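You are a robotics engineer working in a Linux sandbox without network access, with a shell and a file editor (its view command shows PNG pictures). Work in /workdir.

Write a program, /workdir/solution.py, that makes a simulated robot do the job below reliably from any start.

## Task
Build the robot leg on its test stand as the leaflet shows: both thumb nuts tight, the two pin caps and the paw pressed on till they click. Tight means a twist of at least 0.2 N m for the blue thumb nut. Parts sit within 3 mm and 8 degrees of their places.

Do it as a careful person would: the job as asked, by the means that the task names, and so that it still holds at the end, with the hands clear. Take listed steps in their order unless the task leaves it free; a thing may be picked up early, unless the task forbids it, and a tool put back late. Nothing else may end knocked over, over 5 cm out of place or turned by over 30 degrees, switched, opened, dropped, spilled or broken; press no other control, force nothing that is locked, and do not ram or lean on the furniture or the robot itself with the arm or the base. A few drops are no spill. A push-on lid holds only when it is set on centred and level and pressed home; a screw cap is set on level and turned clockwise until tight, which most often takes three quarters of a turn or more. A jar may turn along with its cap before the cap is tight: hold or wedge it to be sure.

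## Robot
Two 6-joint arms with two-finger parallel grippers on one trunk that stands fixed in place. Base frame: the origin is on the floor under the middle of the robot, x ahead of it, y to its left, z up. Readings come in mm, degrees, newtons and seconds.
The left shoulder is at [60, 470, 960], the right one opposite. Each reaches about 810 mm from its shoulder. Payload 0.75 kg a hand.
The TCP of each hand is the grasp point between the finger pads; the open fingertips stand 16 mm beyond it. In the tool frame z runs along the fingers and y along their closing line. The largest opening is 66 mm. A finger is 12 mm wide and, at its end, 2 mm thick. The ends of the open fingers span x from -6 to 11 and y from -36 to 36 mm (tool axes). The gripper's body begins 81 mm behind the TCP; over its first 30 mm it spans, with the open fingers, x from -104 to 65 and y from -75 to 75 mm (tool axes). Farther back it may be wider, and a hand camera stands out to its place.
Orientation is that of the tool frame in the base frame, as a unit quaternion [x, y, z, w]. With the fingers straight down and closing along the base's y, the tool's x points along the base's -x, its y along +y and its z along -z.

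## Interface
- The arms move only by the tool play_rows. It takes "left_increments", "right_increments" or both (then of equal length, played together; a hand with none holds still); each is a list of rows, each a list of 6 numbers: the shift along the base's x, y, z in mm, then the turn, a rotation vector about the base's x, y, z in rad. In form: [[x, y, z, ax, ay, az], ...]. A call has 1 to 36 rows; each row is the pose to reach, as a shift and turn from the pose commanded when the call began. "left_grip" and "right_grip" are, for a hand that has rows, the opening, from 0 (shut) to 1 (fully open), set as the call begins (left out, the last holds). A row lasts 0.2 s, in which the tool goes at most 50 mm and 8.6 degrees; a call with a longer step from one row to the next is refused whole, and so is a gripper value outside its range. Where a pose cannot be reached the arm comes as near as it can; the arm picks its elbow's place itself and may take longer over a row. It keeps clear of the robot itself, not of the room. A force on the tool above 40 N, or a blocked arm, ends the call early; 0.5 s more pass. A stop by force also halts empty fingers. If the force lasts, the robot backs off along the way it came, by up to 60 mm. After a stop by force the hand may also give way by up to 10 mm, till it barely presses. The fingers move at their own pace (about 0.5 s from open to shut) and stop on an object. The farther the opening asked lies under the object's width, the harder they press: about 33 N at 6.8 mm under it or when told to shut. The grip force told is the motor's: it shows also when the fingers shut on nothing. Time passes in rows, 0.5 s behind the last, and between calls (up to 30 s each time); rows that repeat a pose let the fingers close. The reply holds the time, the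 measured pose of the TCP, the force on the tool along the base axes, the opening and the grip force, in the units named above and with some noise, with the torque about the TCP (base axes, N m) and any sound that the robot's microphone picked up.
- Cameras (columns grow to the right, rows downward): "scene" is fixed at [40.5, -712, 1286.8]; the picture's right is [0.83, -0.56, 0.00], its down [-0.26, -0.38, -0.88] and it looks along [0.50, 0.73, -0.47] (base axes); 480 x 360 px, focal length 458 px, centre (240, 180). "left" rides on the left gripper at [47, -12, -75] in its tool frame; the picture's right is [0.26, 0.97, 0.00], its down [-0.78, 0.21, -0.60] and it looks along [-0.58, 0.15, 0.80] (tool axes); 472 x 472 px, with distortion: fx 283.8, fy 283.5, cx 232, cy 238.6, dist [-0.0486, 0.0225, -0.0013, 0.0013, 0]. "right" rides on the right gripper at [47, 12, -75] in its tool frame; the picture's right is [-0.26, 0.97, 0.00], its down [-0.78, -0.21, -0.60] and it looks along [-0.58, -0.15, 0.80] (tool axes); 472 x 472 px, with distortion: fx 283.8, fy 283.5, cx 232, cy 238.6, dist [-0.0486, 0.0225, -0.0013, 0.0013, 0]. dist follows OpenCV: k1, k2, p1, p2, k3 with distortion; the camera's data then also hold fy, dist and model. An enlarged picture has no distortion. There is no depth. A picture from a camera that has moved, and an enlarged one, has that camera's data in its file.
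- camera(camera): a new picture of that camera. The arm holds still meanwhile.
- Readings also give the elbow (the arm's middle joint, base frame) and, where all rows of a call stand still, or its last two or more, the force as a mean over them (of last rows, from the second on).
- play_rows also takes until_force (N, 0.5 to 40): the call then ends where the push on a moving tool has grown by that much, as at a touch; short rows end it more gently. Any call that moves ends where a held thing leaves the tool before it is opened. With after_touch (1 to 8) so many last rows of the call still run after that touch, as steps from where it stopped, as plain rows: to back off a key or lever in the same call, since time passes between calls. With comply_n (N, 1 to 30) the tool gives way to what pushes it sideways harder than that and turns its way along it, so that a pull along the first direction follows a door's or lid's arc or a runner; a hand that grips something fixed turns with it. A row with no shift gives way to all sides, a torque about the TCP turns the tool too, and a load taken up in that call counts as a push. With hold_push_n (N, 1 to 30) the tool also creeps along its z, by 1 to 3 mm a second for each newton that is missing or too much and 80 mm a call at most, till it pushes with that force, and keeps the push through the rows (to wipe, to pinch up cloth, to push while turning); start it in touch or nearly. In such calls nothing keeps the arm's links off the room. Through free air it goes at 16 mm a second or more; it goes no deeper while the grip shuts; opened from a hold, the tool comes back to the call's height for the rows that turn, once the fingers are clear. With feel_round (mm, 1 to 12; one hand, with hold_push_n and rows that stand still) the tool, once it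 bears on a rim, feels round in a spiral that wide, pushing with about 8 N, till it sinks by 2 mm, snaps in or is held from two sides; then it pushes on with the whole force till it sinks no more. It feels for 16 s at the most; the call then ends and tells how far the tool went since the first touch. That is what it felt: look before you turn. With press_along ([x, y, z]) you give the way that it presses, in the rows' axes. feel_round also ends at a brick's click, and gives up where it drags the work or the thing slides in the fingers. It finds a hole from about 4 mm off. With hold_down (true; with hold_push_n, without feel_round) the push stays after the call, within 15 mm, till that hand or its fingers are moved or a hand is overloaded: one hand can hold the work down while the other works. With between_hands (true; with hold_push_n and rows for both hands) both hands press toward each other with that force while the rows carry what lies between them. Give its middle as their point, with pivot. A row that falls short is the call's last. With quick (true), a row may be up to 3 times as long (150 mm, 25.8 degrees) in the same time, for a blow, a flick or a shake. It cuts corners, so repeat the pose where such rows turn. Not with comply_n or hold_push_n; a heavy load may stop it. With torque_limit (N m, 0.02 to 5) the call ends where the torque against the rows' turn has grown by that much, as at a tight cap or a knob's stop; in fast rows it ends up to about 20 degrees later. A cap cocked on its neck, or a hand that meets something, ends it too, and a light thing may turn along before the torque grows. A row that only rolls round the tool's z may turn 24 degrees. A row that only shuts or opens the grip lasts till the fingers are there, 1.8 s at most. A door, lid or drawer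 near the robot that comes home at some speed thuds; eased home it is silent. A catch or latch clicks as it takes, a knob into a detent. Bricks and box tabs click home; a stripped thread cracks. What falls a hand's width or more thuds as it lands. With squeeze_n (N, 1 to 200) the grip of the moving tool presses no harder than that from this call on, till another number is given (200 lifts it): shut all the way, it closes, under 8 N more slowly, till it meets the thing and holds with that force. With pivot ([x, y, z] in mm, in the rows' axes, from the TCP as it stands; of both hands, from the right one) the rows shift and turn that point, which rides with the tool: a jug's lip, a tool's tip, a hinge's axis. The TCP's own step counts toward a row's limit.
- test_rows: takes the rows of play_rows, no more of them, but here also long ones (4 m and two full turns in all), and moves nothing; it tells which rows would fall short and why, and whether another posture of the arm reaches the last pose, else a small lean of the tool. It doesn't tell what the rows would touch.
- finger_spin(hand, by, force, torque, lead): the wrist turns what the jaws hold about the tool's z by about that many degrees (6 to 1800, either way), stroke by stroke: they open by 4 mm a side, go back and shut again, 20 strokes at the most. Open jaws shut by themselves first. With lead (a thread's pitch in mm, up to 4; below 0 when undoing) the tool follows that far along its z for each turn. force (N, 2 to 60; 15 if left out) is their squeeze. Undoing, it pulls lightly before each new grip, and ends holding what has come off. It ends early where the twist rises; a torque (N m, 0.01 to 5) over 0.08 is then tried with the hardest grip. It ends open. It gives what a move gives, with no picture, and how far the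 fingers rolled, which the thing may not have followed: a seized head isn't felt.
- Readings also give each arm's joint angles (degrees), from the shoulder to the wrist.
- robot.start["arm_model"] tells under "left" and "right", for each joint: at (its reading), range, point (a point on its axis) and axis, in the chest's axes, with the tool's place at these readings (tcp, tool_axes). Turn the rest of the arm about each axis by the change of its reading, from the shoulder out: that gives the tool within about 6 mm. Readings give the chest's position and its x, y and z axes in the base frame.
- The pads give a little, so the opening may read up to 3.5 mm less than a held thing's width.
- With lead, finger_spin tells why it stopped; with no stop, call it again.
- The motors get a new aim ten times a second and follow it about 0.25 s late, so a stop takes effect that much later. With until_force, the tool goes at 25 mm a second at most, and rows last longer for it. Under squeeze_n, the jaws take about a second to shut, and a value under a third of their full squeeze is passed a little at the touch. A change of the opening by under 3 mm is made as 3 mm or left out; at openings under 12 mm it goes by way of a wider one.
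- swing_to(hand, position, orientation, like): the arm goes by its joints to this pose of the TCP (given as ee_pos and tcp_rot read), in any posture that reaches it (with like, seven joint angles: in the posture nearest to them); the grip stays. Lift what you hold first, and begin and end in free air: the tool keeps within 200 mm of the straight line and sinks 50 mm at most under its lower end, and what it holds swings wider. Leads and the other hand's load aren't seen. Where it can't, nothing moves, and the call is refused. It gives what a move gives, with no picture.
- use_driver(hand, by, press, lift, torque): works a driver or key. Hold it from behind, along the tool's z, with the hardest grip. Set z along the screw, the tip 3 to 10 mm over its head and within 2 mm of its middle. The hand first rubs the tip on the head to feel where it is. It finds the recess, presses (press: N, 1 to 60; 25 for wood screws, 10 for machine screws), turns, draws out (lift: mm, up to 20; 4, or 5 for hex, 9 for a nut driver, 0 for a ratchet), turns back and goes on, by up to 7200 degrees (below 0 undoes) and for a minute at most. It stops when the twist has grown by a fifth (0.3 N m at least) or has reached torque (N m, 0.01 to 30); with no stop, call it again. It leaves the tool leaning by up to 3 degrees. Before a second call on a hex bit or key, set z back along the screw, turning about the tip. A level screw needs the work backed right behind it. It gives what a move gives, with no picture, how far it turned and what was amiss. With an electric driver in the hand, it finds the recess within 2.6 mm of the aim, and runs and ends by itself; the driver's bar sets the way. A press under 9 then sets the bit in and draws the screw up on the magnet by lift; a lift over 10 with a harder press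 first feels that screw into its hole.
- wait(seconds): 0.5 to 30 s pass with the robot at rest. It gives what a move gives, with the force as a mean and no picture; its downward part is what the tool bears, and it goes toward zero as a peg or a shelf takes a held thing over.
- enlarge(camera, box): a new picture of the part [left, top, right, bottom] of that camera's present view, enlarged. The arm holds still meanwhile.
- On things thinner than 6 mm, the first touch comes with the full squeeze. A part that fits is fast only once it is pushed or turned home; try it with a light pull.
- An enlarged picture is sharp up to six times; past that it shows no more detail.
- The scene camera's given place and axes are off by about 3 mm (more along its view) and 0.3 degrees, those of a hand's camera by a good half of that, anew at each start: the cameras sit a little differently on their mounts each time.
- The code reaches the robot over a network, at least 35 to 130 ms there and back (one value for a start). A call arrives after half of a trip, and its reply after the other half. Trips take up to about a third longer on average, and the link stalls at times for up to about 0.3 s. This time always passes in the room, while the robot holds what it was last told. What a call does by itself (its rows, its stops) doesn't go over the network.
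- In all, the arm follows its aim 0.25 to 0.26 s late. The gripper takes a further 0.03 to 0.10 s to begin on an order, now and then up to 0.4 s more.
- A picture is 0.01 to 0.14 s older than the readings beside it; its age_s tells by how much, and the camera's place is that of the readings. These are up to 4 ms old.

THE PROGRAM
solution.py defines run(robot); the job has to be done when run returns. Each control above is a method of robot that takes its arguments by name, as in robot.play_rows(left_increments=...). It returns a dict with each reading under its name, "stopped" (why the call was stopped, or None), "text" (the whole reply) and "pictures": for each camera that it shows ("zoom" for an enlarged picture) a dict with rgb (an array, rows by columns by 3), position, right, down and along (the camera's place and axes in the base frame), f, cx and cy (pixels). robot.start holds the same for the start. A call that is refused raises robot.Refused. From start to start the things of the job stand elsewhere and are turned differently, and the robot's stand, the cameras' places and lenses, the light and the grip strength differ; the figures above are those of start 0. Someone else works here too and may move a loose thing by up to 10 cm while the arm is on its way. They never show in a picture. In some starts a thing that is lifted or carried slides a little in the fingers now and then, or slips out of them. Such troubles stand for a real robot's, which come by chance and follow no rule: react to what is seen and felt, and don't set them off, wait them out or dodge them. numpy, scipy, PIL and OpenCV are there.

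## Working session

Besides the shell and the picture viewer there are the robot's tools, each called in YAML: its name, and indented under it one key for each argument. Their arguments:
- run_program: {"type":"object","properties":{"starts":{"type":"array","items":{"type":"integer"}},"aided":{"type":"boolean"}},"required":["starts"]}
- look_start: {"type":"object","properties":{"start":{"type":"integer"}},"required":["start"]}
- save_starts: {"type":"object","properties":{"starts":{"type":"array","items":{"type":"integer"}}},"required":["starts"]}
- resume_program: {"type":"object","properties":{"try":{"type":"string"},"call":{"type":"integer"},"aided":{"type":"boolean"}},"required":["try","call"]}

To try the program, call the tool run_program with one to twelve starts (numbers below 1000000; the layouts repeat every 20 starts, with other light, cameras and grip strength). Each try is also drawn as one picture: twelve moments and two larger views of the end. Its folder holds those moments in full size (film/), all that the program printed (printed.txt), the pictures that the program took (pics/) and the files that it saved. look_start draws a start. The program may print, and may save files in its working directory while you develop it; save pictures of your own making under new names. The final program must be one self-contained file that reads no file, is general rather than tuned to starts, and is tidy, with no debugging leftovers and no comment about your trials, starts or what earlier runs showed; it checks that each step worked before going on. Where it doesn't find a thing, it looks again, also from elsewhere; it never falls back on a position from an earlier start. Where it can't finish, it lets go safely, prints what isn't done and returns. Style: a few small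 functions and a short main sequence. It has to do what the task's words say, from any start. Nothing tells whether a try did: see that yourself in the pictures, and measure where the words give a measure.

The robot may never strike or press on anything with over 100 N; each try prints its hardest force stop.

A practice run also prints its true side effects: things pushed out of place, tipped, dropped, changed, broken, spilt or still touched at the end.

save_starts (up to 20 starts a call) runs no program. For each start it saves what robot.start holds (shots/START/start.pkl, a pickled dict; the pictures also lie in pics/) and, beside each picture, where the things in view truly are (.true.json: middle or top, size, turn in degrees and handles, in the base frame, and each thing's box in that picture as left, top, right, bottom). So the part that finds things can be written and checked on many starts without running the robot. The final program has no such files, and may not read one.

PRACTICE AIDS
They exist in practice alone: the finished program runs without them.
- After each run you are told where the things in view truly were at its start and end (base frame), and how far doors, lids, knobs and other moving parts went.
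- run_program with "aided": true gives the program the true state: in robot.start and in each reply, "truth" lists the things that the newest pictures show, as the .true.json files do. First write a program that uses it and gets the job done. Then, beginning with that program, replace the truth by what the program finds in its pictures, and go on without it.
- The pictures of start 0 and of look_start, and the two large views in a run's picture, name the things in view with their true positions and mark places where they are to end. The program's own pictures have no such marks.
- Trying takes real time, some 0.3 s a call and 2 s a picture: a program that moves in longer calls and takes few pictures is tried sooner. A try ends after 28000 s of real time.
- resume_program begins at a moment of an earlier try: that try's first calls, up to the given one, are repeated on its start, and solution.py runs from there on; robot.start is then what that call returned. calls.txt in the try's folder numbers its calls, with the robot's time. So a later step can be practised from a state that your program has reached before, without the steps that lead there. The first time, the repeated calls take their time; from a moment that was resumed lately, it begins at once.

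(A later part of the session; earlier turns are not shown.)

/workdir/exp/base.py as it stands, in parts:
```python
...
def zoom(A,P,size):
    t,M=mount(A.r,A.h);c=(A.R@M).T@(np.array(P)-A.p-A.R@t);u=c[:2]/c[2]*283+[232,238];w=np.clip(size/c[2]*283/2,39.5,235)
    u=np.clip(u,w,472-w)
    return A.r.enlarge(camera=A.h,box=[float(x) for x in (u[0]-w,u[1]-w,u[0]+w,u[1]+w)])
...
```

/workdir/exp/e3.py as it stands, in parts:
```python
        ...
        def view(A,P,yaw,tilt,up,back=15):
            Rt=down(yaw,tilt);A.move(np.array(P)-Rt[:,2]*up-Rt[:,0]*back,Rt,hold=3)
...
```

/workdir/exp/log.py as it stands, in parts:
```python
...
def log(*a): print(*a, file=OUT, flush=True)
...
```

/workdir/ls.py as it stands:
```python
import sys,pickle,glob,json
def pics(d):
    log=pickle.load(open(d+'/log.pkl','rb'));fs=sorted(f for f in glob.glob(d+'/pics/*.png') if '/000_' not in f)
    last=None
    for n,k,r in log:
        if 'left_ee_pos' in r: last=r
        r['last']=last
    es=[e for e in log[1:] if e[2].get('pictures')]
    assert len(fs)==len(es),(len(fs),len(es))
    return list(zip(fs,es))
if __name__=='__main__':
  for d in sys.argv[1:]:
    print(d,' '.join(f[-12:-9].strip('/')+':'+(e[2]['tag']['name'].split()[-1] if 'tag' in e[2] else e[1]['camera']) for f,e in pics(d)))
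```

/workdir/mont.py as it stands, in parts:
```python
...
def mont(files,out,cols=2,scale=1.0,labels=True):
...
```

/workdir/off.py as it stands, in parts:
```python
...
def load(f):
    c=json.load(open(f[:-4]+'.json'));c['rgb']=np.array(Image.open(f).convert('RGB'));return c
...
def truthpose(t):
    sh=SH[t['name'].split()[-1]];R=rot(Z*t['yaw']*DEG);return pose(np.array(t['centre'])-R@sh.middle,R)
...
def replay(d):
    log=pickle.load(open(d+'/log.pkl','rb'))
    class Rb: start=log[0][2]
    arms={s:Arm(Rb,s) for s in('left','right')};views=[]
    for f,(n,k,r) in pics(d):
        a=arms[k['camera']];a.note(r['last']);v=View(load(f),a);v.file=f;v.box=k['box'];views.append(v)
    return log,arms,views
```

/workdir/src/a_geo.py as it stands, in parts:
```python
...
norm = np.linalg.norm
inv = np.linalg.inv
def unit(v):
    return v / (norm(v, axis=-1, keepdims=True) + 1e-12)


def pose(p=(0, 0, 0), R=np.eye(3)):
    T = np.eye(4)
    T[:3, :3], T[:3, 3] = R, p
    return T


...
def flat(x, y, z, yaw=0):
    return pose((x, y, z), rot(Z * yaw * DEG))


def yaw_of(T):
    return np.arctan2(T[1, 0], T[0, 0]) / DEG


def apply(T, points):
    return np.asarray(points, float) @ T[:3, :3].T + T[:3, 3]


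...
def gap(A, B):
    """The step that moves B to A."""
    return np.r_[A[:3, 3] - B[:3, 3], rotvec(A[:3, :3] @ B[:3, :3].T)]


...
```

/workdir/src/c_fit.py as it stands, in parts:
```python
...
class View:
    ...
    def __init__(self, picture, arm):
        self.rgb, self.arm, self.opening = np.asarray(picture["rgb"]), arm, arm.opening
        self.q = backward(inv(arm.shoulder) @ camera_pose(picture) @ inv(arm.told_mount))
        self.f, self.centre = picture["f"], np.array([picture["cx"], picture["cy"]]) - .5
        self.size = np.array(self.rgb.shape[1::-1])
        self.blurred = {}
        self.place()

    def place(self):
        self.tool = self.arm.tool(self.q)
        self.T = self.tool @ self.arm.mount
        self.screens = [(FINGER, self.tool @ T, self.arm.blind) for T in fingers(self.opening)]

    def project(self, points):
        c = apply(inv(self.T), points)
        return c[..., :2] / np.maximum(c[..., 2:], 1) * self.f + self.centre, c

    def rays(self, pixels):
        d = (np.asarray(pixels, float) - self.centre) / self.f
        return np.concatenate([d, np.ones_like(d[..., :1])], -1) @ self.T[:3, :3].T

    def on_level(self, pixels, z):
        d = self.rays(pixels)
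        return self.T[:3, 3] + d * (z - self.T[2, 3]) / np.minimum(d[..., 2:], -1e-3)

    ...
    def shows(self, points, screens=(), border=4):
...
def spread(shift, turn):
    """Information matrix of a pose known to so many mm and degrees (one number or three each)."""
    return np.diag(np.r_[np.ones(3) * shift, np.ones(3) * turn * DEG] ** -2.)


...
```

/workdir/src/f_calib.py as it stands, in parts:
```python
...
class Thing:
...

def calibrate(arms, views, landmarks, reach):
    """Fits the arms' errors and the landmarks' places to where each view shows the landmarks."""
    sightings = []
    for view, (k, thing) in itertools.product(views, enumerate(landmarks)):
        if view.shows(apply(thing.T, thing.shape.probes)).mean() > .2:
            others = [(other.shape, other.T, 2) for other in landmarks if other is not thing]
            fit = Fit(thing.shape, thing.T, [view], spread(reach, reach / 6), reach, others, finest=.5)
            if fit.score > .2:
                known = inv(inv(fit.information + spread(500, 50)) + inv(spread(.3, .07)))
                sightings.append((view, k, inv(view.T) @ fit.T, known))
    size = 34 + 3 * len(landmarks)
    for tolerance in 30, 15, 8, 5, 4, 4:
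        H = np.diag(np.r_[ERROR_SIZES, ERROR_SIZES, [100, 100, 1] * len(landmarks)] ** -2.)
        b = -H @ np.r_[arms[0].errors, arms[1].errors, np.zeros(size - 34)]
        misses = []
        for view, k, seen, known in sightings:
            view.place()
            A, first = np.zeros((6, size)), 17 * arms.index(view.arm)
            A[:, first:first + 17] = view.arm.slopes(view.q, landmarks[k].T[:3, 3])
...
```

```bash
cd /workdir && rm -f b0.pkl b1.pkl && cat off.py t_cal.py t_col.py exp/log.py exp/e9.py exp/e10.py mont.py
```

```text
import glob,json,pickle,time,sys
from PIL import Image
from ls import pics
from mont import mont
exec(''.join(open(f).read() for f in sorted(glob.glob('/workdir/src/*.py'))))
np.set_printoptions(precision=2,suppress=True,linewidth=200)
def load(f):
    c=json.load(open(f[:-4]+'.json'));c['rgb']=np.array(Image.open(f).convert('RGB'));return c
SH=dict(stand=STAND,frame=FRAME,rod=ROD,cover=COVER,shin=SHIN,servo=SERVO,crank=CRANK,bearing=BEARING,spacer=SPACER,cap=CAP,nut=NUT,paw=PAW)
def truthpose(t):
    sh=SH[t['name'].split()[-1]];R=rot(Z*t['yaw']*DEG);return pose(np.array(t['centre'])-R@sh.middle,R)
def draw(view,items,s=2):
    im=cv2.resize(view.rgb,None,fx=s,fy=s,interpolation=cv2.INTER_CUBIC)
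    for k,(sh,T) in enumerate(items):
        e=Edges(view,sh,T,.5,[(a,b,-.1) for j,(a,b) in enumerate(items) if j!=k],most=3000)
        if not len(e.index): continue
        m,w,_=e.match(T,.15)
        for u,ww in zip(e.pixels,w): cv2.circle(im,tuple(np.round((u*s+(s-1)/2)*16).astype(int)),12,(0,255,0) if ww>.25 else (255,0,0),-1,cv2.LINE_AA,4)
    return im
def replay(d):
    log=pickle.load(open(d+'/log.pkl','rb'))
    class Rb: start=log[0][2]
    arms={s:Arm(Rb,s) for s in('left','right')};views=[]
    for f,(n,k,r) in pics(d):
        a=arms[k['camera']];a.note(r['last']);v=View(load(f),a);v.file=f;v.box=k['box'];views.append(v)
    return log,arms,views
from off import *
rng=np.random.default_rng(0)
for d in sorted(glob.glob('runs/013*')):
    t0=time.time();log,arms,views=replay(d);tr=log[0][2]['truth'];D={t['name'].split()[-1]:t for t in tr}
    views=[v for v in views if v.box[2]-v.box[0]>400]
    S=truthpose(D['stand']);S[2,3]=740;LB=flat(*D['frame']['centre'][:2],740,D['frame']['yaw'])@pose((0,102,0))
    pts=[]
    for v in views[8:]:
        im=v.rgb.astype(float);m=cv2.erode(((im[...,1]>im[...,0]*1.06)&(im[...,1]>im[...,2]*1.0)&(im[...,1]>70)).astype('u1'),np.ones((5,5)));P=v.on_level(np.argwhere(m)[::7,::-1],751);pts.append(P[(P[:,1]<60)&(P[:,1]>-420)&(P[:,0]<750)&(P[:,0]>200)])
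    P=np.vstack(pts);c=(np.percentile(P,1,axis=0)+np.percentile(P,99,axis=0))/2;RB=flat(c[0],c[1],740,-90)
    lm=[Thing(n,s,moved(T,np.r_[rng.normal(0,5,2),0,0,0,rng.normal(0,.03)])) for n,s,T in(('stand',STAND,S),('L',BOARD,LB),('R',BOARD,RB))]
    A=list(arms.values())
    for reach in (24,16,8,3):
        m=calibrate(A,views,lm,reach);print(d[-7:],reach,len(m),(m<4).sum(),np.median(m).round(1),end=' | ')
    print(round(time.time()-t0,1),'\n  ',gap(lm[0].T,S)[[0,1,5]]*[1,1,57],gap(lm[1].T,LB)[[0,1,5]]*[1,1,57],lm[2].T[:2,3],round(yaw_of(lm[2].T)))
    for a in A: print('   ',a.errors.round(1))
    pickle.dump(([a.errors for a in A],[t.T for t in lm]),open(d+'/cal.pkl','wb'))
print(calibrate.C)
from off import *
names=['green','wood','black','white','grey','slate','blue','orange','purple','brass']
def paint(shape,T,view):
    im=np.zeros(view.rgb.shape[:2],'u1');eye=view.T[:3,3]
    pl=[(c,apply(T,s)) for c,s in zip(shape.colours,shape.solids)];pl.sort(key=lambda a:a[1][:,2].max())
    pl+=[(c,apply(T,p)) for c,p,n in shape.marks if (T[:3,:3]@n)@(eye-apply(T,p[0]))>0]
    for c,p in pl:
        u,cc=view.project(p)
        if cc[:,2].min()<20: continue
        cv2.fillConvexPoly(im,cv2.convexHull(u.round().astype('i4')),names.index(c)+1 if c else 99)
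    return im
ST={}
for d in sorted(glob.glob('runs/013*')):
    if d[-2:] in('32','39'): continue
    log,arms,views=replay(d);E,L=pickle.load(open(d+'/cal.pkl','rb'));tr=log[0][2]['truth']
    for a,e in zip(arms.values(),E): a.errors=e
    G=L[0]@inv(truthpose(tr[0]));G[2,3]=0
    for side in arms:
        px={}
        for v in views:
            if v.arm.side!=side or v.box[2]-v.box[0]<400: continue
            v.place();lab=np.zeros((472,472),'u1');own=lab.copy()
            yy,xx=np.mgrid[:472,:472];P=v.on_level(np.stack([xx,yy],-1),740);lab[(P[...,0]>300)&(P[...,0]<560)&(abs(P[...,1]-80)<450)]=2
            items=[('b',BOARD,L[1]),('b',BOARD,L[2])]+[(t['name'].split()[-1],SH[t['name'].split()[-1]],G@truthpose(t)) for t in tr]
            for k,(n,sh,T) in enumerate(items):
                p=paint(sh,T,v);lab[p>0]=p[p>0];own[p>0]=k+1
            for sh,T,m in v.screens: lab[cv2.dilate(paint(sh,T,v),np.ones((25,25)))>0]=0
            lab[260:]=0
            for c in range(1,11):
                m=cv2.erode((lab==c).astype('u1'),np.ones((3,3)))>0
                for k in np.unique(own[m]): px.setdefault((names[c-1],items[k-1][0] if k else ''),[]).append(v.rgb[m&(own==k)])
        f=lambda a:np.log(np.vstack(a)+10.)
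        g=np.median(f(px['green','b']),0);print(d[-2:],side,np.exp(g).round()-10,end=' ')
        for k,a in px.items():
            x=f(a)-g;x=np.c_[x.mean(1),x[:,0]-x[:,1],x[:,2]-x[:,1]];ST.setdefault(k,[]).append(np.percentile(x,[10,50,90],axis=0))
print()
for k,a in sorted(ST.items()):
    a=np.array(a);print(k,len(a),'med',np.median(a[:,1],0),'sd between',a[:,1].std(0),'p10',np.median(a[:,0],0),'p90',np.median(a[:,2],0))

import pickle, time
np.set_printoptions(precision=2, suppress=True, linewidth=200)
OUT = open('out.txt', 'w')
def log(*a): print(*a, file=OUT, flush=True)
class Log:
    def __init__(s,robot):
        s.r=robot; s.start=robot.start; s.Refused=robot.Refused; s.log=[('start',{},s.strip(robot.start))]
    def strip(s,r):
        d=dict(r)
        if d.get('pictures'): d['pictures']={k:{a:b for a,b in v.items() if a!='rgb'} for k,v in d['pictures'].items()}
        return d
    def __getattr__(s,n):
        f=getattr(s.r,n)
        def g(**k):
            t=time.time(); r=f(**k); d=s.strip(r); d['real']=time.time()-t; s.log.append((n,k,d)); return r
        return g
    def save(s): pickle.dump(s.log,open('log.pkl','wb'))
def down(yaw,tilt=0): return rot([0,0,yaw*DEG])@rot([0,-tilt*DEG,0])@np.diag([-1.,1,-1])
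from scipy.optimize import lsq_linear
def run(robot):
    robot=Log(robot)
    try:
        L=Arm(robot,'left');R=Arm(robot,'right')
        R.play([R.joints(pose((300,-400,1100),down(0)))])
        A=L
        def step(T,kind):
            q=A.q;J=forward(q)[1];e=gap(T,A.tool())
            W=np.array([1,1,.5,1/DEG*.7,1/DEG*.7,1/DEG*.7])
            dq=np.linalg.solve(J,e)
            if kind in(1,2,3):
                lo=np.where(A.way>0,0,-9.);hi=np.where(A.way<0,0,9.);lo[3:]=-9;hi[3:]=9
                r=lsq_linear(J*W[:,None],e*W,(lo,hi),method='bvls')
                if norm(r.fun)<.8: dq=r.x
            mv=abs(dq)*norm(J*W[:,None],axis=0)>.15
            A.way=np.where(mv,np.sign(dq),A.way)
            if kind==3:
                side=np.where(mv,A.way,A.side_)
                aim=A.aim+dq*mv+(side-A.side_)*FRICTION*.8;A.side_=side
            else: aim=q+dq*mv+A.sag(q)+A.trim+A.way*FRICTION*np.where(mv,1,.5)
            n=5 if kind>=2 else 1
            A.play([A.aim+(aim-A.aim)*(i+1)/n for i in range(n)]+[aim]);A.aim=aim
            A.trim+=.4*np.clip(q+dq-A.q,-.3,.3)*mv
        for kind in range(4):
            E=[]
            for p,yaw,tilt in (((430,100,900),-45,15),((560,60,900),120,-30),((330,380,880),70,0)):
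                T=pose(p,down(yaw,tilt));U=moved(T,np.r_[0,0,40,0,0,0]);A.play([A.joints(U)]);A.trim*=0
                q=A.joints(moved(T,np.r_[0,0,14,0,0,0]));A.way=A.side_=np.sign(q-A.q);A.aim=q+A.sag(q)+A.way*FRICTION;A.play([A.aim]*2)
                for i,h in enumerate([11,9,7,5,3,2,2,2,0,-2,-4]):
                    G=moved(T,np.r_[0,0,h,0,0,0]);step(G,kind);g=gap(A.tool(),G);log(kind,h,g[:3],g[3:]/DEG,A.way,A.trim)
                    if i>2: E.append(np.r_[g[:3],g[3:]/DEG])
            print(kind,np.sqrt(np.mean(np.square(E),0)))
    finally: robot.save()
def viewing(arm, point, distance, roll, lean):
    reach = point - arm.shoulder[:3, 3]
    heading = rot(Z * np.arctan2(reach[1], reach[0]))
    R = heading @ rot(np.r_[lean[1], -lean[0], 0] * DEG) @ rot(Z * roll * DEG) @ np.diag([-1., 1, -1])
    return pose(point - R @ (unit(np.array([-.27, 0, 1])) * distance + arm.mount[:3, 3]), R)
SURVEY = {'left': [((440, 410), 330, 0, (0, 0)), ((430, 380), 300, 110, (0, -15)), ((470, 400), 300, -100, (20, 10)),
                   ((400, 130), 360, -20, (-5, 0)), ((470, 80), 330, 130, (20, 10)), ((440, 60), 340, -110, (15, -20)), ((540, 60), 360, 30, (15, 15)), ((330, 40), 330, 70, (5, -15))],
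          'right': [((340, -240), 330, -40, (0, 0)), ((450, -280), 300, 100, (5, -15)), ((600, -230), 330, -20, (5, 0)), ((440, -170), 300, -130, (20, 15)),
                    ((340, -60), 330, 40, (0, -10)), ((460, 40), 360, 130, (25, 10)), ((580, -70), 340, -70, (15, 0)), ((410, -170), 310, -10, (-8, 0))]}
def run(robot):
    robot=Log(robot)
    try:
        L=Arm(robot,'left');R=Arm(robot,'right')
        def go(A,T):
            q=A.joints(T);A.play([q+A.sag(q)]*3)
        park=lambda A:go(A,pose((280,440*A.sign,1120),down(0)))
        park(R)
        for A in (L,R):
            for p,d,roll,lean in SURVEY[A.side]:
                go(A,viewing(A,np.array([*p,750.]),d,roll,lean));robot.enlarge(camera=A.side,box=[0,0,472,472])
                if A is R:
                    for t in robot.start['truth']:
                        c=apply(inv(A.tool()@A.mount),t['centre']);u=c[:2]/c[2]*283+[232,238]
                        if t['size'][0]<60 and 40<u[0]<430 and 40<u[1]<190 and (t['tilt']>5 or t['name'].split()[-1] in ('spacer','cap')) and np.random.rand()<.6:
                            robot.enlarge(camera='right',box=np.r_[u-40,u+40].tolist())
            robot.enlarge(camera=A.side,box=[90,100,390,400] if A is L else [80,100,380,400])
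            park(A)
    finally: robot.save()
import sys
from PIL import Image, ImageDraw
def mont(files,out,cols=2,scale=1.0,labels=True):
    ims=[Image.open(f).convert('RGB') if isinstance(f,str) else Image.fromarray(f) for f in files]
    ims=[i.resize((int(i.width*scale),int(i.height*scale)),Image.LANCZOS) for i in ims]
    w=max(i.width for i in ims);h=max(i.height for i in ims)
    rows=(len(ims)+cols-1)//cols
    M=Image.new('RGB',(w*cols,h*rows))
    d=ImageDraw.Draw(M)
    for k,i in enumerate(ims):
        M.paste(i,((k%cols)*w,(k//cols)*h))
        if labels: d.text(((k%cols)*w+3,(k//cols)*h+3),files[k][-28:] if isinstance(files[k],str) else str(k),fill=(255,255,0))
    M.save(out)
if __name__=='__main__':
    mont(sys.argv[4:],sys.argv[1],int(sys.argv[2]),float(sys.argv[3]))
```

View /workdir/start0/pics/000_scene.png

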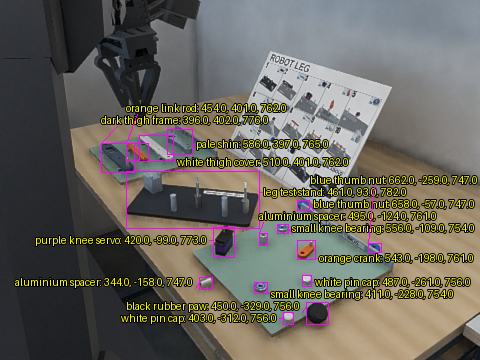

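```bash
cd /workdir && cat > an.py <<'E'
from off import *
for s in range(20):
    st=pickle.load(open(f'shots/{s}/start.pkl','rb'))
    tr=[]
    for f in glob.glob(f'shots/{s}/**/*.true.json',recursive=True):
        j=json.load(open(f)); j=j if isinstance(j,list) else j.get('things',j)
        for t in j:
            if not any(t['name']==u['name'] and t['centre']==u['centre'] for u in tr): tr.append(t)
    D={t['name'].split()[-1]:t for t in tr}
    S=truthpose(D['stand']);LB=flat(*D['frame']['centre'][:2],740,D['frame']['yaw'])@pose((0,102,0))
    sc=st['pictures']['scene']
    print(s,len(tr),'hip',S[:2,3].round(),round(yaw_of(S)),'LB',LB[:2,3].round(),round(yaw_of(LB)),'scene',np.round(sc['position']),np.round(sc['along'],2),round(sc['f']))
    pickle.dump(tr,open(f'shots/{s}/tr.pkl','wb'))
E
python an.py; python mont.py v/a.png 4 0.8 $(python - <<'E'
import glob,json
fs=sorted(glob.glob('/workdir/runs/013_start20/pics/*zoom.png'))
out=[f for f in fs if json.load(open(f[:-4]+'.json'))['f']<330]
print(' '.join(out))
E
)
```

```text
0 16 hip [534.  -7.] 134 LB [498. 400.] -91 scene [  40. -712. 1287.] [ 0.5   0.73 -0.47] 458
1 16 hip [355.  60.] -1 LB [450. 413.] -94 scene [-205. -472. 1413.] [ 0.63  0.51 -0.58] 482
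2 16 hip [390. 200.] -42 LB [507. 422.] -97 scene [ 232.  939. 1280.] [ 0.2  -0.85 -0.49] 413
3 16 hip [594. 170.] -172 LB [500. 438.] -98 scene [ 191. 1016. 1168.] [ 0.26 -0.9  -0.34] 470
4 16 hip [478. 183.] -86 LB [453. 358.] -93 scene [  29. -764. 1158.] [ 0.46  0.81 -0.36] 494
5 16 hip [520. 226.] -89 LB [506. 413.] -100 scene [  79. -747. 1112.] [ 0.49  0.83 -0.28] 479
6 16 hip [568.  67.] 171 LB [455. 346.] -90 scene [ 106. -826. 1193.] [ 0.32  0.87 -0.38] 445
7 16 hip [399. 231.] -86 LB [405. 396.] -90 scene [  93. -773. 1208.] [ 0.31  0.86 -0.4 ] 436
8 16 hip [542.  80.] -166 LB [455. 346.] -90 scene [ 116.  881. 1108.] [ 0.33 -0.9  -0.28] 473
9 16 hip [315.  34.] -1 LB [451. 372.] -99 scene [ -40. -738. 1302.] [ 0.5   0.67 -0.54] 494
10 16 hip [285. 123.] -19 LB [451. 336.] -87 scene [  43. -790. 1189.] [ 0.49  0.79 -0.36] 474
11 16 hip [487. 273.] -82 LB [455. 446.] -90 scene [  50.  960. 1221.] [ 0.32 -0.86 -0.4 ] 457
12 16 hip [350. 130.] -22 LB [456. 353.] -93 scene [  80. -819. 1203.] [ 0.36  0.83 -0.42] 494
13 16 hip [668.  44.] -168 LB [550. 341.] -95 scene [ 143. -842. 1156.] [ 0.39  0.87 -0.31] 472
14 16 hip [532. 172.] -90 LB [499. 340.] -89 scene [ -26. -754. 1291.] [ 0.58  0.64 -0.5 ] 494
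15 16 hip [506. 227.] -90 LB [457. 416.] -91 scene [  35. -730. 1241.] [ 0.47  0.77 -0.43] 444
16 16 hip [583.  81.] -168 LB [449. 353.] -88 scene [  82. -780. 1246.] [ 0.33  0.83 -0.45] 419
17 16 hip [367. 190.] -3 LB [500. 431.] -97 scene [ 166.  982. 1218.] [ 0.27 -0.87 -0.4 ] 453
18 16 hip [406. 131.] -16 LB [503. 364.] -98 scene [  14. -681. 1301.] [ 0.44  0.72 -0.54] 491
19 16 hip [562.  80.] -167 LB [455. 346.] -90 scene [ 201.  898. 1247.] [ 0.21 -0.87 -0.44] 450
```

View /workdir/v/a.png

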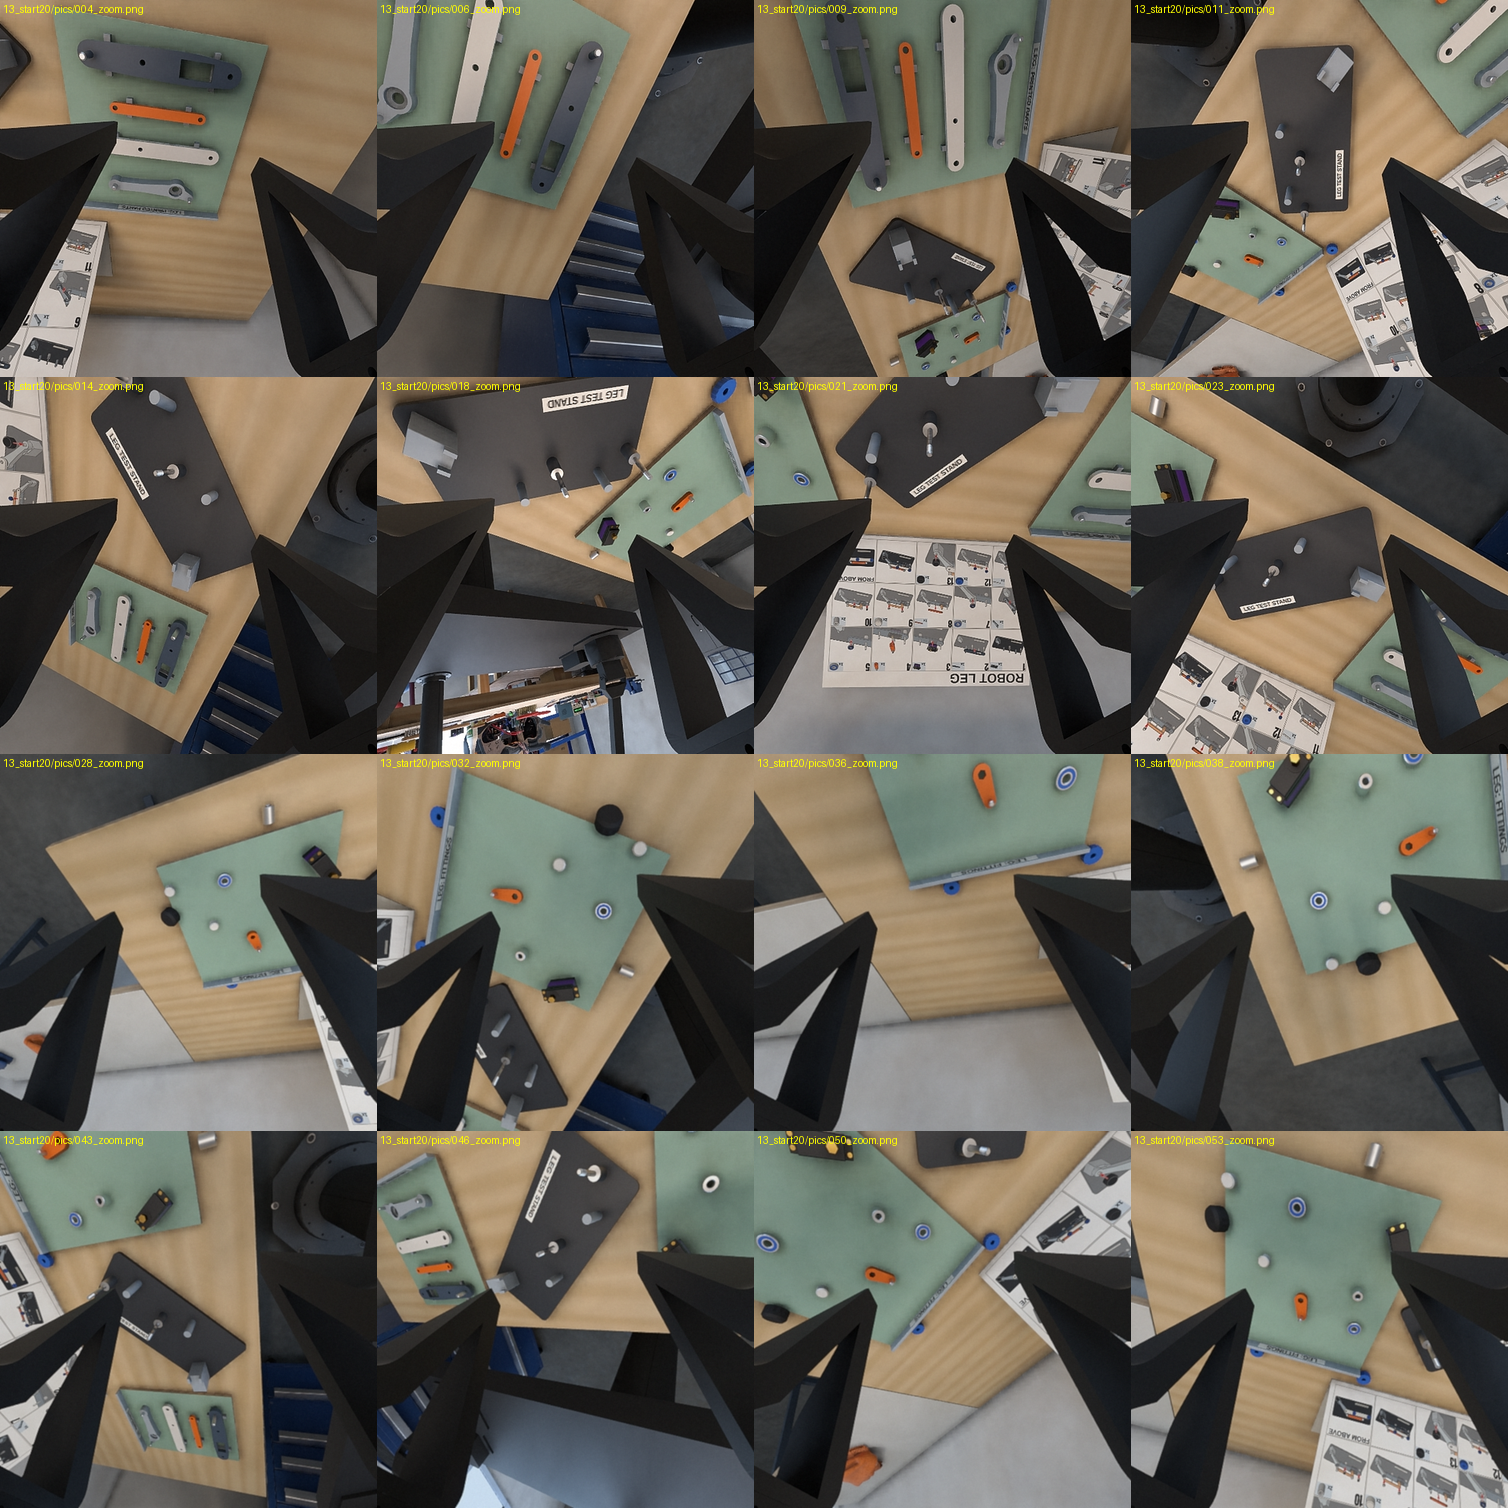

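```bash
cd /workdir && cat > src/e_colour.py <<'E'


# ---------------------------------------------------------------- finding things by their colours

# brightness, red over green and blue over green (logarithms), against the green of the boards
PALETTE = dict(green=(0, 0, 0), wood=(.08, .28, -.12), black=(-.85, .15, .11), white=(.3, .17, .07),
               grey=(-.1, .1, .14), slate=(-.54, .03, .23), blue=(-.25, -.22, .55), orange=(-.3, .7, -.52),
               purple=(-.78, .44, .5), brass=(-.2, .36, -.38))
ALIKE = dict(black=["slate"], slate=["black", "grey"], white=["grey"], grey=["white", "slate"], purple=["black"],
             brass=["orange", "wood"], orange=["brass"], steel=["white", "grey", "slate", "black"])
COLOURS = list(PALETTE)


def tones(rgb):
    x = np.log(cv2.GaussianBlur(rgb.astype("f4"), (0, 0), .8) + 10)
    return np.dstack([x.mean(2), x[..., 0] - x[..., 1], x[..., 2] - x[..., 1]])


def board_green(views):
    """The tone of the boards in one camera's views of the table."""
    seen = np.vstack([tones(view.rgb)[:230:3, ::3].reshape(-1, 3) for view in views])
    seen = seen[seen[:, 0] > np.percentile(seen[:, 0], 35)]
    green = np.median(seen[seen[:, 1:].sum(1) < np.percentile(seen[:, 1:].sum(1), 15)], 0)
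    for _ in range(3):
        green = np.median(seen[norm(seen[:, 1:] - green[1:], axis=1) < .08], 0)
    return green


def paint(view, shape, T, shrink=1):
    """The shape's coloured faces as polygons in the view, the nearest last."""
    eye = view.T[:3, 3]
    faces = sorted(zip(shape.colours, shape.solids), key=lambda solid: apply(T, solid[1])[:, 2].max())
    faces += [(c, points) for c, points, normal in shape.marks if T[:3, :3] @ normal @ (eye - apply(T, points[0])) > 0]
    return [(c, cv2.convexHull((view.project(apply(T, points))[0] / shrink).round().clip(-3000, 3000).astype("i4")))
            for c, points in faces]


def colour_map(view):
    """Each pixel's colour, as an index into the palette; -1 where the fingers are."""
    if view.colours is None:
        tone, palette = tones(view.rgb) - view.arm.green, np.array(list(PALETTE.values()), "f4")
        ground = (norm(tone[..., None, 1:] - palette[:2, 1:], axis=3).min(2) < .05) & (tone[..., 0] > -.7)
        if ground.mean() > .05:
            tone[..., 0] -= np.median(tone[ground, 0])
        view.colours = np.argmin([np.square((tone - p) * np.float32([.25, 1, 1])).sum(2) for p in palette], 0)
        hidden = np.zeros(tone.shape[:2], "u1")
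        for shape, T, margin in view.screens:
            for _, polygon in paint(view, shape, T):
                cv2.fillConvexPoly(hidden, polygon, 1)
                cv2.polylines(hidden, [polygon], True, 1, int(2 * margin * view.f / 90))
        view.colours[hidden > 0] = -1
    return view.colours


def evidence(view, colour, shrink=1):
    """How much each pixel speaks for or against this colour."""
    worth = [1 if c == colour else .4 if c in ALIKE.get(colour, ()) else -1 if c in ("green", "wood") else -.4
             for c in COLOURS]
    return cv2.blur(np.float32([*worth, 0])[colour_map(view)], (shrink, shrink))[::shrink, ::shrink]


def match(view, shape, guesses, reach, shrink=1, evidence=evidence):
    """Slides the shape over the view from each guess; gives (share of it seen in its colours, pose), best first."""
    maps, results = {}, []
    for T in guesses:
        middle = apply(T, shape.middle)
        pixel, c = view.project(middle)
        scale = view.f / max(c[2], 50) / shrink
        r, rim = int(reach * scale) + 1, int(min(12, shape.radius / 4) * scale) + 1
        faces = [(colour or "steel", polygon) for colour, polygon in paint(view, shape, T, shrink)]
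        corners = np.vstack([polygon for _, polygon in faces])[:, 0]
        low = np.maximum(corners.min(0) - rim, -r)
        size = np.maximum(np.minimum(corners.max(0) + rim + 1, view.size // shrink + r) - low, 1)
        colours = list(dict(faces))
        labels = np.zeros(size[::-1], "u1")
        for colour, polygon in faces:
            cv2.fillConvexPoly(labels, polygon - low.astype("i4"), colours.index(colour) + 1)
        halo = (cv2.dilate(labels, np.ones((2 * rim + 1,) * 2, "u1")) > 0) & (labels == 0)
        score = -1e-3 * norm(np.mgrid[-r:r + 1, -r:r + 1], axis=0) / r * (labels > 0).sum()
        for k, colour in enumerate(colours):
            if colour not in maps:
                maps[colour] = evidence(view, colour, shrink)
            part = cv2.warpAffine(maps[colour], np.c_[np.eye(2), r - low], tuple(map(int, size + 2 * r)))
            score += cv2.matchTemplate(part, np.float32(labels == k + 1), cv2.TM_CCORR)
            if k == 0:
                score -= cv2.matchTemplate(np.maximum(part, 0), np.float32(halo), cv2.TM_CCORR)
        shift = (np.array(np.unravel_index(score.argmax(), score.shape)[::-1]) - r) * shrink
        results.append((score.max() / scale ** 2, pose(view.on_level(pixel + shift, middle[2]) - middle) @ T))
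    return sorted(results, key=lambda result: -result[0])


class Overview(View):
    """The table from high above, pieced together from several views."""

    def __init__(self, views):
        self.views, self.T = views, pose((520, 80, TABLE + 4000), np.diag([1., -1, -1]))
        self.f, self.size = 1000, np.array([170, 300])
        self.centre = self.size / 2
        ground = self.on_level(np.mgrid[:300, :170].transpose(1, 2, 0)[..., ::-1], TABLE + 8)
        self.lookups = [view.project(ground)[0].astype("f4") for view in views]

    def evidence(self, _, colour, shrink):
        layers = [cv2.remap(evidence(view, colour), at, None, cv2.INTER_NEAREST) for view, at in zip(self.views, self.lookups)]
        return np.float32(np.sum(layers, 0) / (np.count_nonzero(layers, 0) + .5))

    def find(self, shape, x, y, reach, yaws):
        guesses = [flat(x, y, TABLE, yaw) @ pose(-shape.middle * [1, 1, 0]) for yaw in yaws]
        return match(self, shape, guesses, reach, evidence=self.evidence)
E
sed -i 's/self.blurred = {}$/self.blurred, self.colours = {}, None/' src/c_fit.py
cat > an.py <<'E'
from off import *
COL=np.array([(90,160,100),(220,180,120),(10,10,10),(255,255,255),(150,150,150),(60,60,110),(0,60,255),(255,100,0),(160,0,200),(200,200,0),(255,0,255)],'u1')
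ims=[];ov=[]
for d in sorted(glob.glob('runs/013*')):
    t0=time.time();log,arms,views=replay(d);tr=log[0][2]['truth'];D={t['name'].split()[-1]:t for t in tr}
    views=[v for v in views if v.box[2]-v.box[0]>400]
    for a in arms.values(): a.green=board_green([v for v in views if v.arm is a]);a.blind=7
    for v in views: v.place()
    S=truthpose(D['stand']);S[2,3]=740;LB=flat(*D['frame']['centre'][:2],740,D['frame']['yaw'])@pose((0,102,0))
    O=Overview(views)
    r=O.find(STAND,480,110,200,range(0,360,10));print(d[-2:],[a.green for a in arms.values()],[(int(s),round(yaw_of(T))) for s,T in r[:4]],gap(r[0][1],S)[[0,1,5]]*[1,1,57],end=' ')
    r=O.find(BOARD,480,390,140,range(-110,-69,5));print(gap(r[0][1],LB)[[0,1,5]]*[1,1,57],end=' ')
    r=O.find(BOARD,480,-190,140,range(-110,-69,5));print(r[0][1][:2,3],round(yaw_of(r[0][1])),round(time.time()-t0,1))
    ims+=[COL[colour_map(views[k])] for k in (3,9,14)]
mont(ims,'v/a.png',6,.5)
E
python an.py
```

```text
20 [array([ 4.81, -0.11, -0.13], dtype=float32), array([ 4.96, -0.15, -0.1 ], dtype=float32)] [(24598, 130), (22460, 140), (21112, -50), (19796, -40)] [-11.87  -7.61  -3.98] [ 5.94 -2.25  0.99] [ 491.96 -193.99] -90 1.9
22 [array([ 4.99, -0.17, -0.08], dtype=float32), array([ 5.06, -0.19, -0.06], dtype=float32)] [(19991, -40), (17585, 140), (17555, -30), (17121, -50)] [ -4.12 -22.58   1.99] [  4.65 -19.61   6.96] [ 511.89 -209.93] -90 1.8
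23 [array([ 4.99, -0.13, -0.11], dtype=float32), array([ 5.01, -0.13, -0.11], dtype=float32)] [(16924, -170), (16508, 180), (15110, 10), (15039, -160)] [-6.91 23.47  1.99] [ 3.91 -7.94 -1.99] [ 515.88 -146.15] -90 1.9
31 [array([ 4.99, -0.13, -0.07], dtype=float32), array([ 5.15, -0.15, -0.06], dtype=float32)] [(20739, -80), (17744, -90), (17632, 100), (17355, -70)] [ -7.34 -16.33   1.99] [  5.07 -28.09   0.  ] [ 464.05 -162.09] -90 1.9
32 [array([ 5.07, -0.19, -0.06], dtype=float32), array([ 5.26, -0.16, -0.06], dtype=float32)] [(20767, -20), (17836, 160), (17735, -30), (16708, -10)] [-2.83 -6.31  1.99] [-3.77 -2.53  2.98] [ 476.01 -249.8 ] -90 2.0
34 [array([ 4.84, -0.14, -0.08], dtype=float32), array([ 5.05, -0.2 , -0.03], dtype=float32)] [(25669, -90), (21991, 90), (20590, -100), (18997, -80)] [  4.58 -15.21  -0.  ] [ 16.9  -13.57  -0.99] [ 511.89 -269.73] -90 1.9
37 [array([ 5.14, -0.14, -0.12], dtype=float32), array([ 5.11, -0.2 , -0.07], dtype=float32)] [(21825, 0), (17946, 10), (17425, 180), (17001, -10)] [-5.1  -3.98  2.98] [-0.31  3.28  1.99] [ 503.92 -142.16] -90 2.0
39 [array([ 4.9 , -0.24, -0.05], dtype=float32), array([ 5.1 , -0.24, -0.03], dtype=float32)] [(20412, -170), (19692, -160), (18737, 10), (18333, 20)] [-14.02 -16.9   -2.98] [-2.91 -7.83  0.  ] [ 444.12 -245.81] -90 2.0
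```

View /workdir/v/a.png

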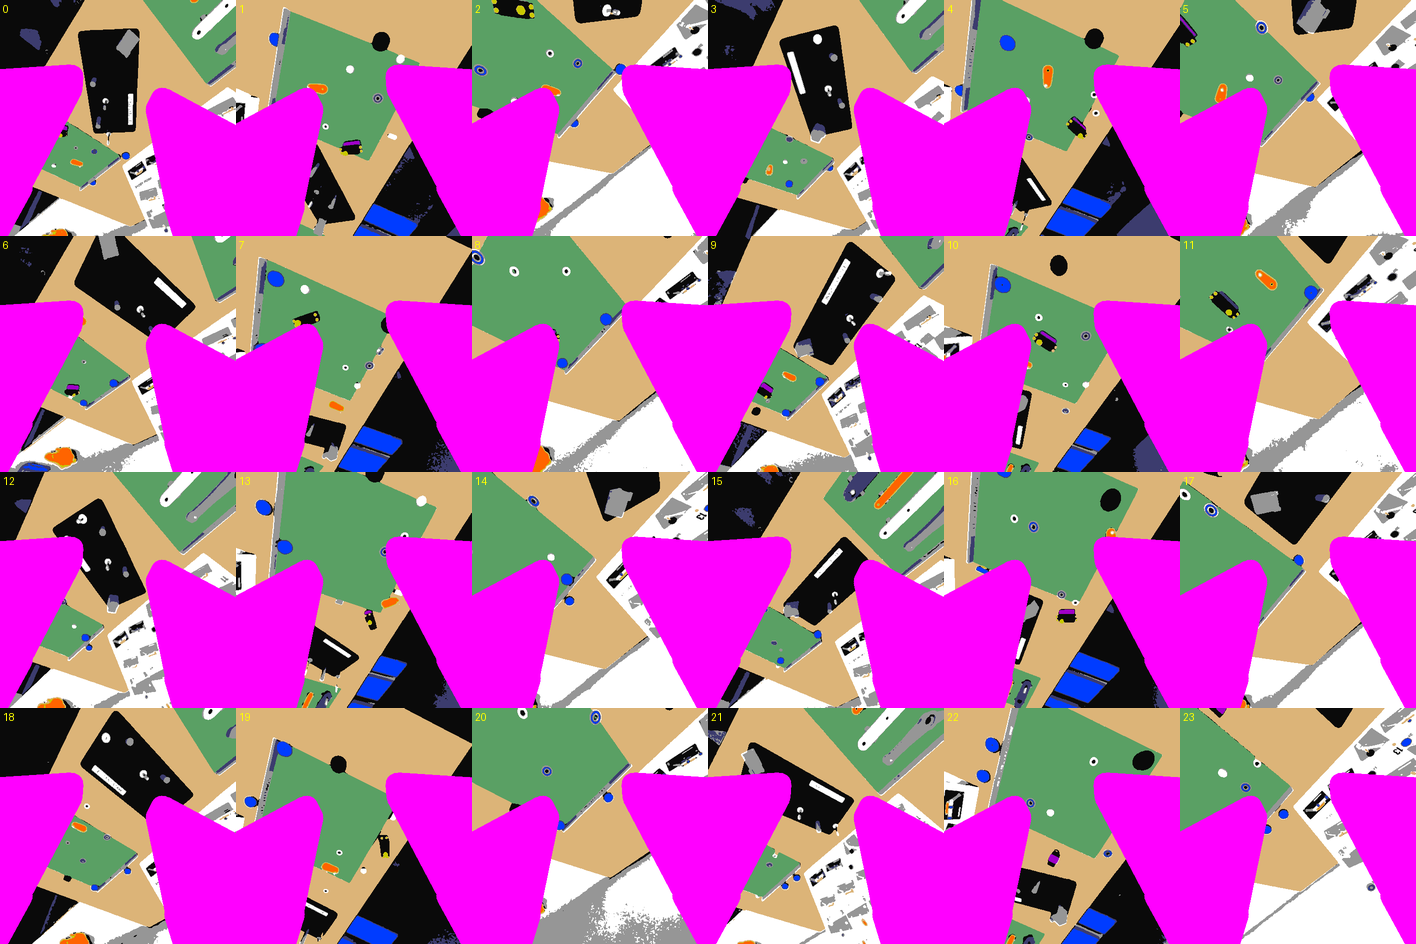

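```bash
cd /workdir && python - <<'E'
s=open('src/e_colour.py').read()
a=s.index("        hidden = np.zeros(tone.shape[:2]");b=s.index("    return view.colours")
s=s[:a]+'''        ahead = view.T[:3, 3] + 150 * unit(view.rays(np.mgrid[2:view.size[1]:4, 2:view.size[0]:4][::-1].transpose(1, 2, 0)))
        shown = view.shows(ahead.reshape(-1, 3), border=0).reshape(ahead.shape[:2])
        view.colours[cv2.resize(shown.astype("u1"), tuple(view.size), interpolation=cv2.INTER_NEAREST) == 0] = -1
'''+s[b:]
open('src/e_colour.py','w').write(s)
s=open('src/f_calib.py').read()
a=s.index("def calibrate");b=s.index("    size = 34")
s=s[:a]+'''def sight(views, landmarks, search):
    """Where each view shows each landmark, from the camera, and how well that is known."""
    sightings = []
    for view, (k, thing) in itertools.product(views, enumerate(landmarks)):
        if view.shows(apply(thing.T, thing.shape.probes)).mean() < .25:
            continue
        T, reach = thing.T, 3
        if search:
            turned = [T @ pose(thing.shape.middle) @ flat(0, 0, 0, yaw) @ pose(-thing.shape.middle) for yaw in (-6, -3, 0, 3, 6)]
            T, reach = match(view, thing.shape, turned, search, 3)[0][1], 8
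        others = [(other.shape, T @ inv(thing.T) @ other.T, 2) for other in landmarks if other is not thing]
        fit = Fit(thing.shape, T, [view], spread(reach, reach / 5), reach, others, finest=.5)
        if fit.score > .25:
            known = inv(inv(fit.information + spread(500, 50)) + inv(spread(.3, .07)))
            sightings.append((view, k, inv(view.T) @ fit.T, known))
    return sightings


def calibrate(arms, views, landmarks, sightings):
    """Fits the arms' errors and the landmarks' places to the sightings; gives the share that then agree."""
'''+s[b:]
open('src/f_calib.py','w').write(s)
E
cat > t_cal.py <<'E'
from off import *
for d in sorted(glob.glob('runs/013*')):
    t0=time.time();log,arms,views=replay(d);tr=log[0][2]['truth'];D={t['name'].split()[-1]:t for t in tr}
    views=[v for v in views if v.box[2]-v.box[0]>400]
    for a in arms.values(): a.green=board_green([v for v in views if v.arm is a]);a.blind=5
    for v in views: v.place()
    S=truthpose(D['stand']);S[2,3]=740;LB=flat(*D['frame']['centre'][:2],740,D['frame']['yaw'])@pose((0,102,0))
    O=Overview(views)
    lm=[Thing('stand',STAND,O.find(STAND,480,110,200,range(0,360,6))[0][1])]+[Thing('b',BOARD,O.find(BOARD,480,y,140,range(-110,-69,5))[0][1]) for y in(390,-190)]
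    A=list(arms.values())
    for search in (45,15,0):
        m=calibrate(A,views,lm,sight(views,lm,search));print(d[-7:],search,len(m),(m<4).sum(),np.median(m).round(1),end=' | ')
    print(round(time.time()-t0,1),'\n  ',gap(lm[0].T,S)[[0,1,5]]*[1,1,57],gap(lm[1].T,LB)[[0,1,5]]*[1,1,57],lm[2].T[:2,3],round(yaw_of(lm[2].T)))
    for a in A: print('   ',a.errors.round(1))
    pickle.dump(([a.errors for a in A],[t.T for t in lm]),open(d+'/cal.pkl','wb'))
print(calibrate.C)
E
python t_cal.py
```

```text
start20 45 26 17 1.8 | start20 15 28 19 1.6 | start20 0 28 28 1.3 | 4.7 
   [ 1.82 -2.71  0.28] [ 2.15 -3.45  0.19] [ 505.02 -198.52] -90
    [-0.4  0.3  0.2  0.6  0.2 -2.2  3.9 -2.1  1.   0.1 -0.4  0.9 -1.2 -0.2 -0.1 -0.1 -0. ]
    [ 1.1  0.2  0.  -4.2 -1.   4.1 -3.9  2.1  0.5 -0.4 -0.3  0.1 -0.8  1.6  0.1  0.1  0. ]
start22 45 21 11 3.8 | start22 15 27 20 1.3 | start22 0 27 27 1.0 | 4.3 
   [-3.72  6.66  0.86] [-6.18  7.66  0.95] [ 506.48 -187.2 ] -89
    [-0.6  0.1  0.   4.3  1.4  3.1 -2.2 -1.9 -0.6  0.5 -0.2  0.4 -1.1 -0.1  0.  -0.3  0. ]
    [ 0.2 -0.4  0.2  1.3 -1.  -1.6  2.2  1.9 -0.9  0.1  0.2  0.9  1.1 -0.2 -0.1 -0.  -0. ]
start23 45 21 14 1.4 | start23 15 27 20 1.4 | start23 0 27 27 1.0 | 4.1 
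   [ 7.09  1.06 -0.51] [ 7.44  0.57 -0.12] [ 511.72 -144.89] -92
    [-0.3 -0.  -0.6  1.2 -3.4 -3.6 -6.9  0.8 -0.6  0.1  0.3 -0.6 -0.3 -0.3  0.  -0.1 -0. ]
    [-0.8 -0.3  0.3  2.6 -0.1 -0.8  6.9 -0.8 -0.5  0.1  0.1  1.6  0.6 -1.1 -0.   0.1 -0. ]
start31 45 21 12 2.8 | start31 15 25 20 1.2 | start31 0 25 25 0.9 | 3.9 
   [-4.4   8.7   1.11] [-6.32  6.61  0.74] [ 456.03 -137.28] -89
    [-0.  -0.8  0.2  2.7  1.   0.1 -2.1 -0.6 -1.   0.5  0.6 -1.4  0.7  3.7  0.  -0.1  0. ]
    [-0.3 -0.6 -0.3  3.  -0.4 -1.7  2.1  0.6 -0.4  0.2  0.8 -1.9  0.6 -0.5 -0.  -0.1 -0. ]
start32 45 25 16 1.8 | start32 15 28 23 1.3 | start32 0 28 28 1.0 | 4.3 
   [-2.18  3.93 -0.34] [-3.86  2.78  0.08] [ 452.95 -241.88] -90
    [-0.3 -0.  -0.   1.5 -1.2 -0.5 -7.5  1.7  0.6  0.1  0.1  1.9  0.2  0.2  0.  -0.  -0. ]
    [-0.9 -0.3 -0.5  3.6  3.4 -0.7  7.5 -1.7 -0.5  0.4  0.5  0.8  0.7 -2.4  0.  -0.2 -0. ]
start34 45 26 15 2.2 | start34 15 28 21 1.5 | start34 0 28 28 1.1 | 3.8 
   [-0.71  6.55  0.64] [-3.42  4.6   0.19] [ 508.8  -239.17] -89
    [ 0.6 -0.1 -0.2 -0.   2.4 -1.6  2.3  1.5 -0.3 -0.1  0.3  0.6 -1.9  2.2  0.1 -0.   0. ]
    [-0.3  0.4 -0.2  2.8 -2.6 -0.4 -2.3 -1.5  2.1  0.  -0.2  1.2  0.6 -1.   0.1 -0.1 -0. ]
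start37 45 23 13 2.5 | start37 15 25 18 1.2 | start37 0 25 25 1.1 | 3.7 
   [ 1.3  -2.78 -0.18] [ 2.82 -2.94  0.14] [ 504.5  -148.71] -90
    [-0.6 -0.   0.5  0.9 -0.8  2.3  2.7 -2.6  1.1  0.1 -0.3  1.7  0.1 -2.  -0.  -0.   0. ]
    [ 1.1 -0.2 -0.2 -4.3  0.6 -0.8 -2.7  2.6 -0.8 -0.4  0.2 -1.2  0.5 -0.8 -0.  -0.  -0. ]
start39 45 25 15 2.4 | start39 15 28 17 1.7 | start39 0 28 28 1.0 | 4.4 
   [2.3  3.59 0.38] [0.88 1.95 0.3 ] [ 459.26 -242.43] -90
    [-1.2 -0.5  0.2  4.8 -1.2 -4.6 -2.4 -3.3 -0.8  0.5  0.2  1.6  1.8  1.3 -0.  -0.  -0.1]
    [ 0.8 -0.2  0.4 -1.7 -1.3 -0.6  2.4  3.3  1.7 -0.4  0.1 -1.9  0.7 -0.5 -0.   0.1 -0. ]
[0.55 0.25 0.15 0.05 0.09 0.26 8.31 7.04 1.17 0.11 0.16 0.41 0.52 0.64 0.08 0.07 0.25 0.55 0.3  0.16 0.07 0.11 0.26 8.32 7.04 1.51 0.16 0.19 0.49 0.64 0.86 0.1  0.08 0.25 7.09 8.5  0.01 7.8  7.96
 0.01 7.42 7.98 0.01]
```

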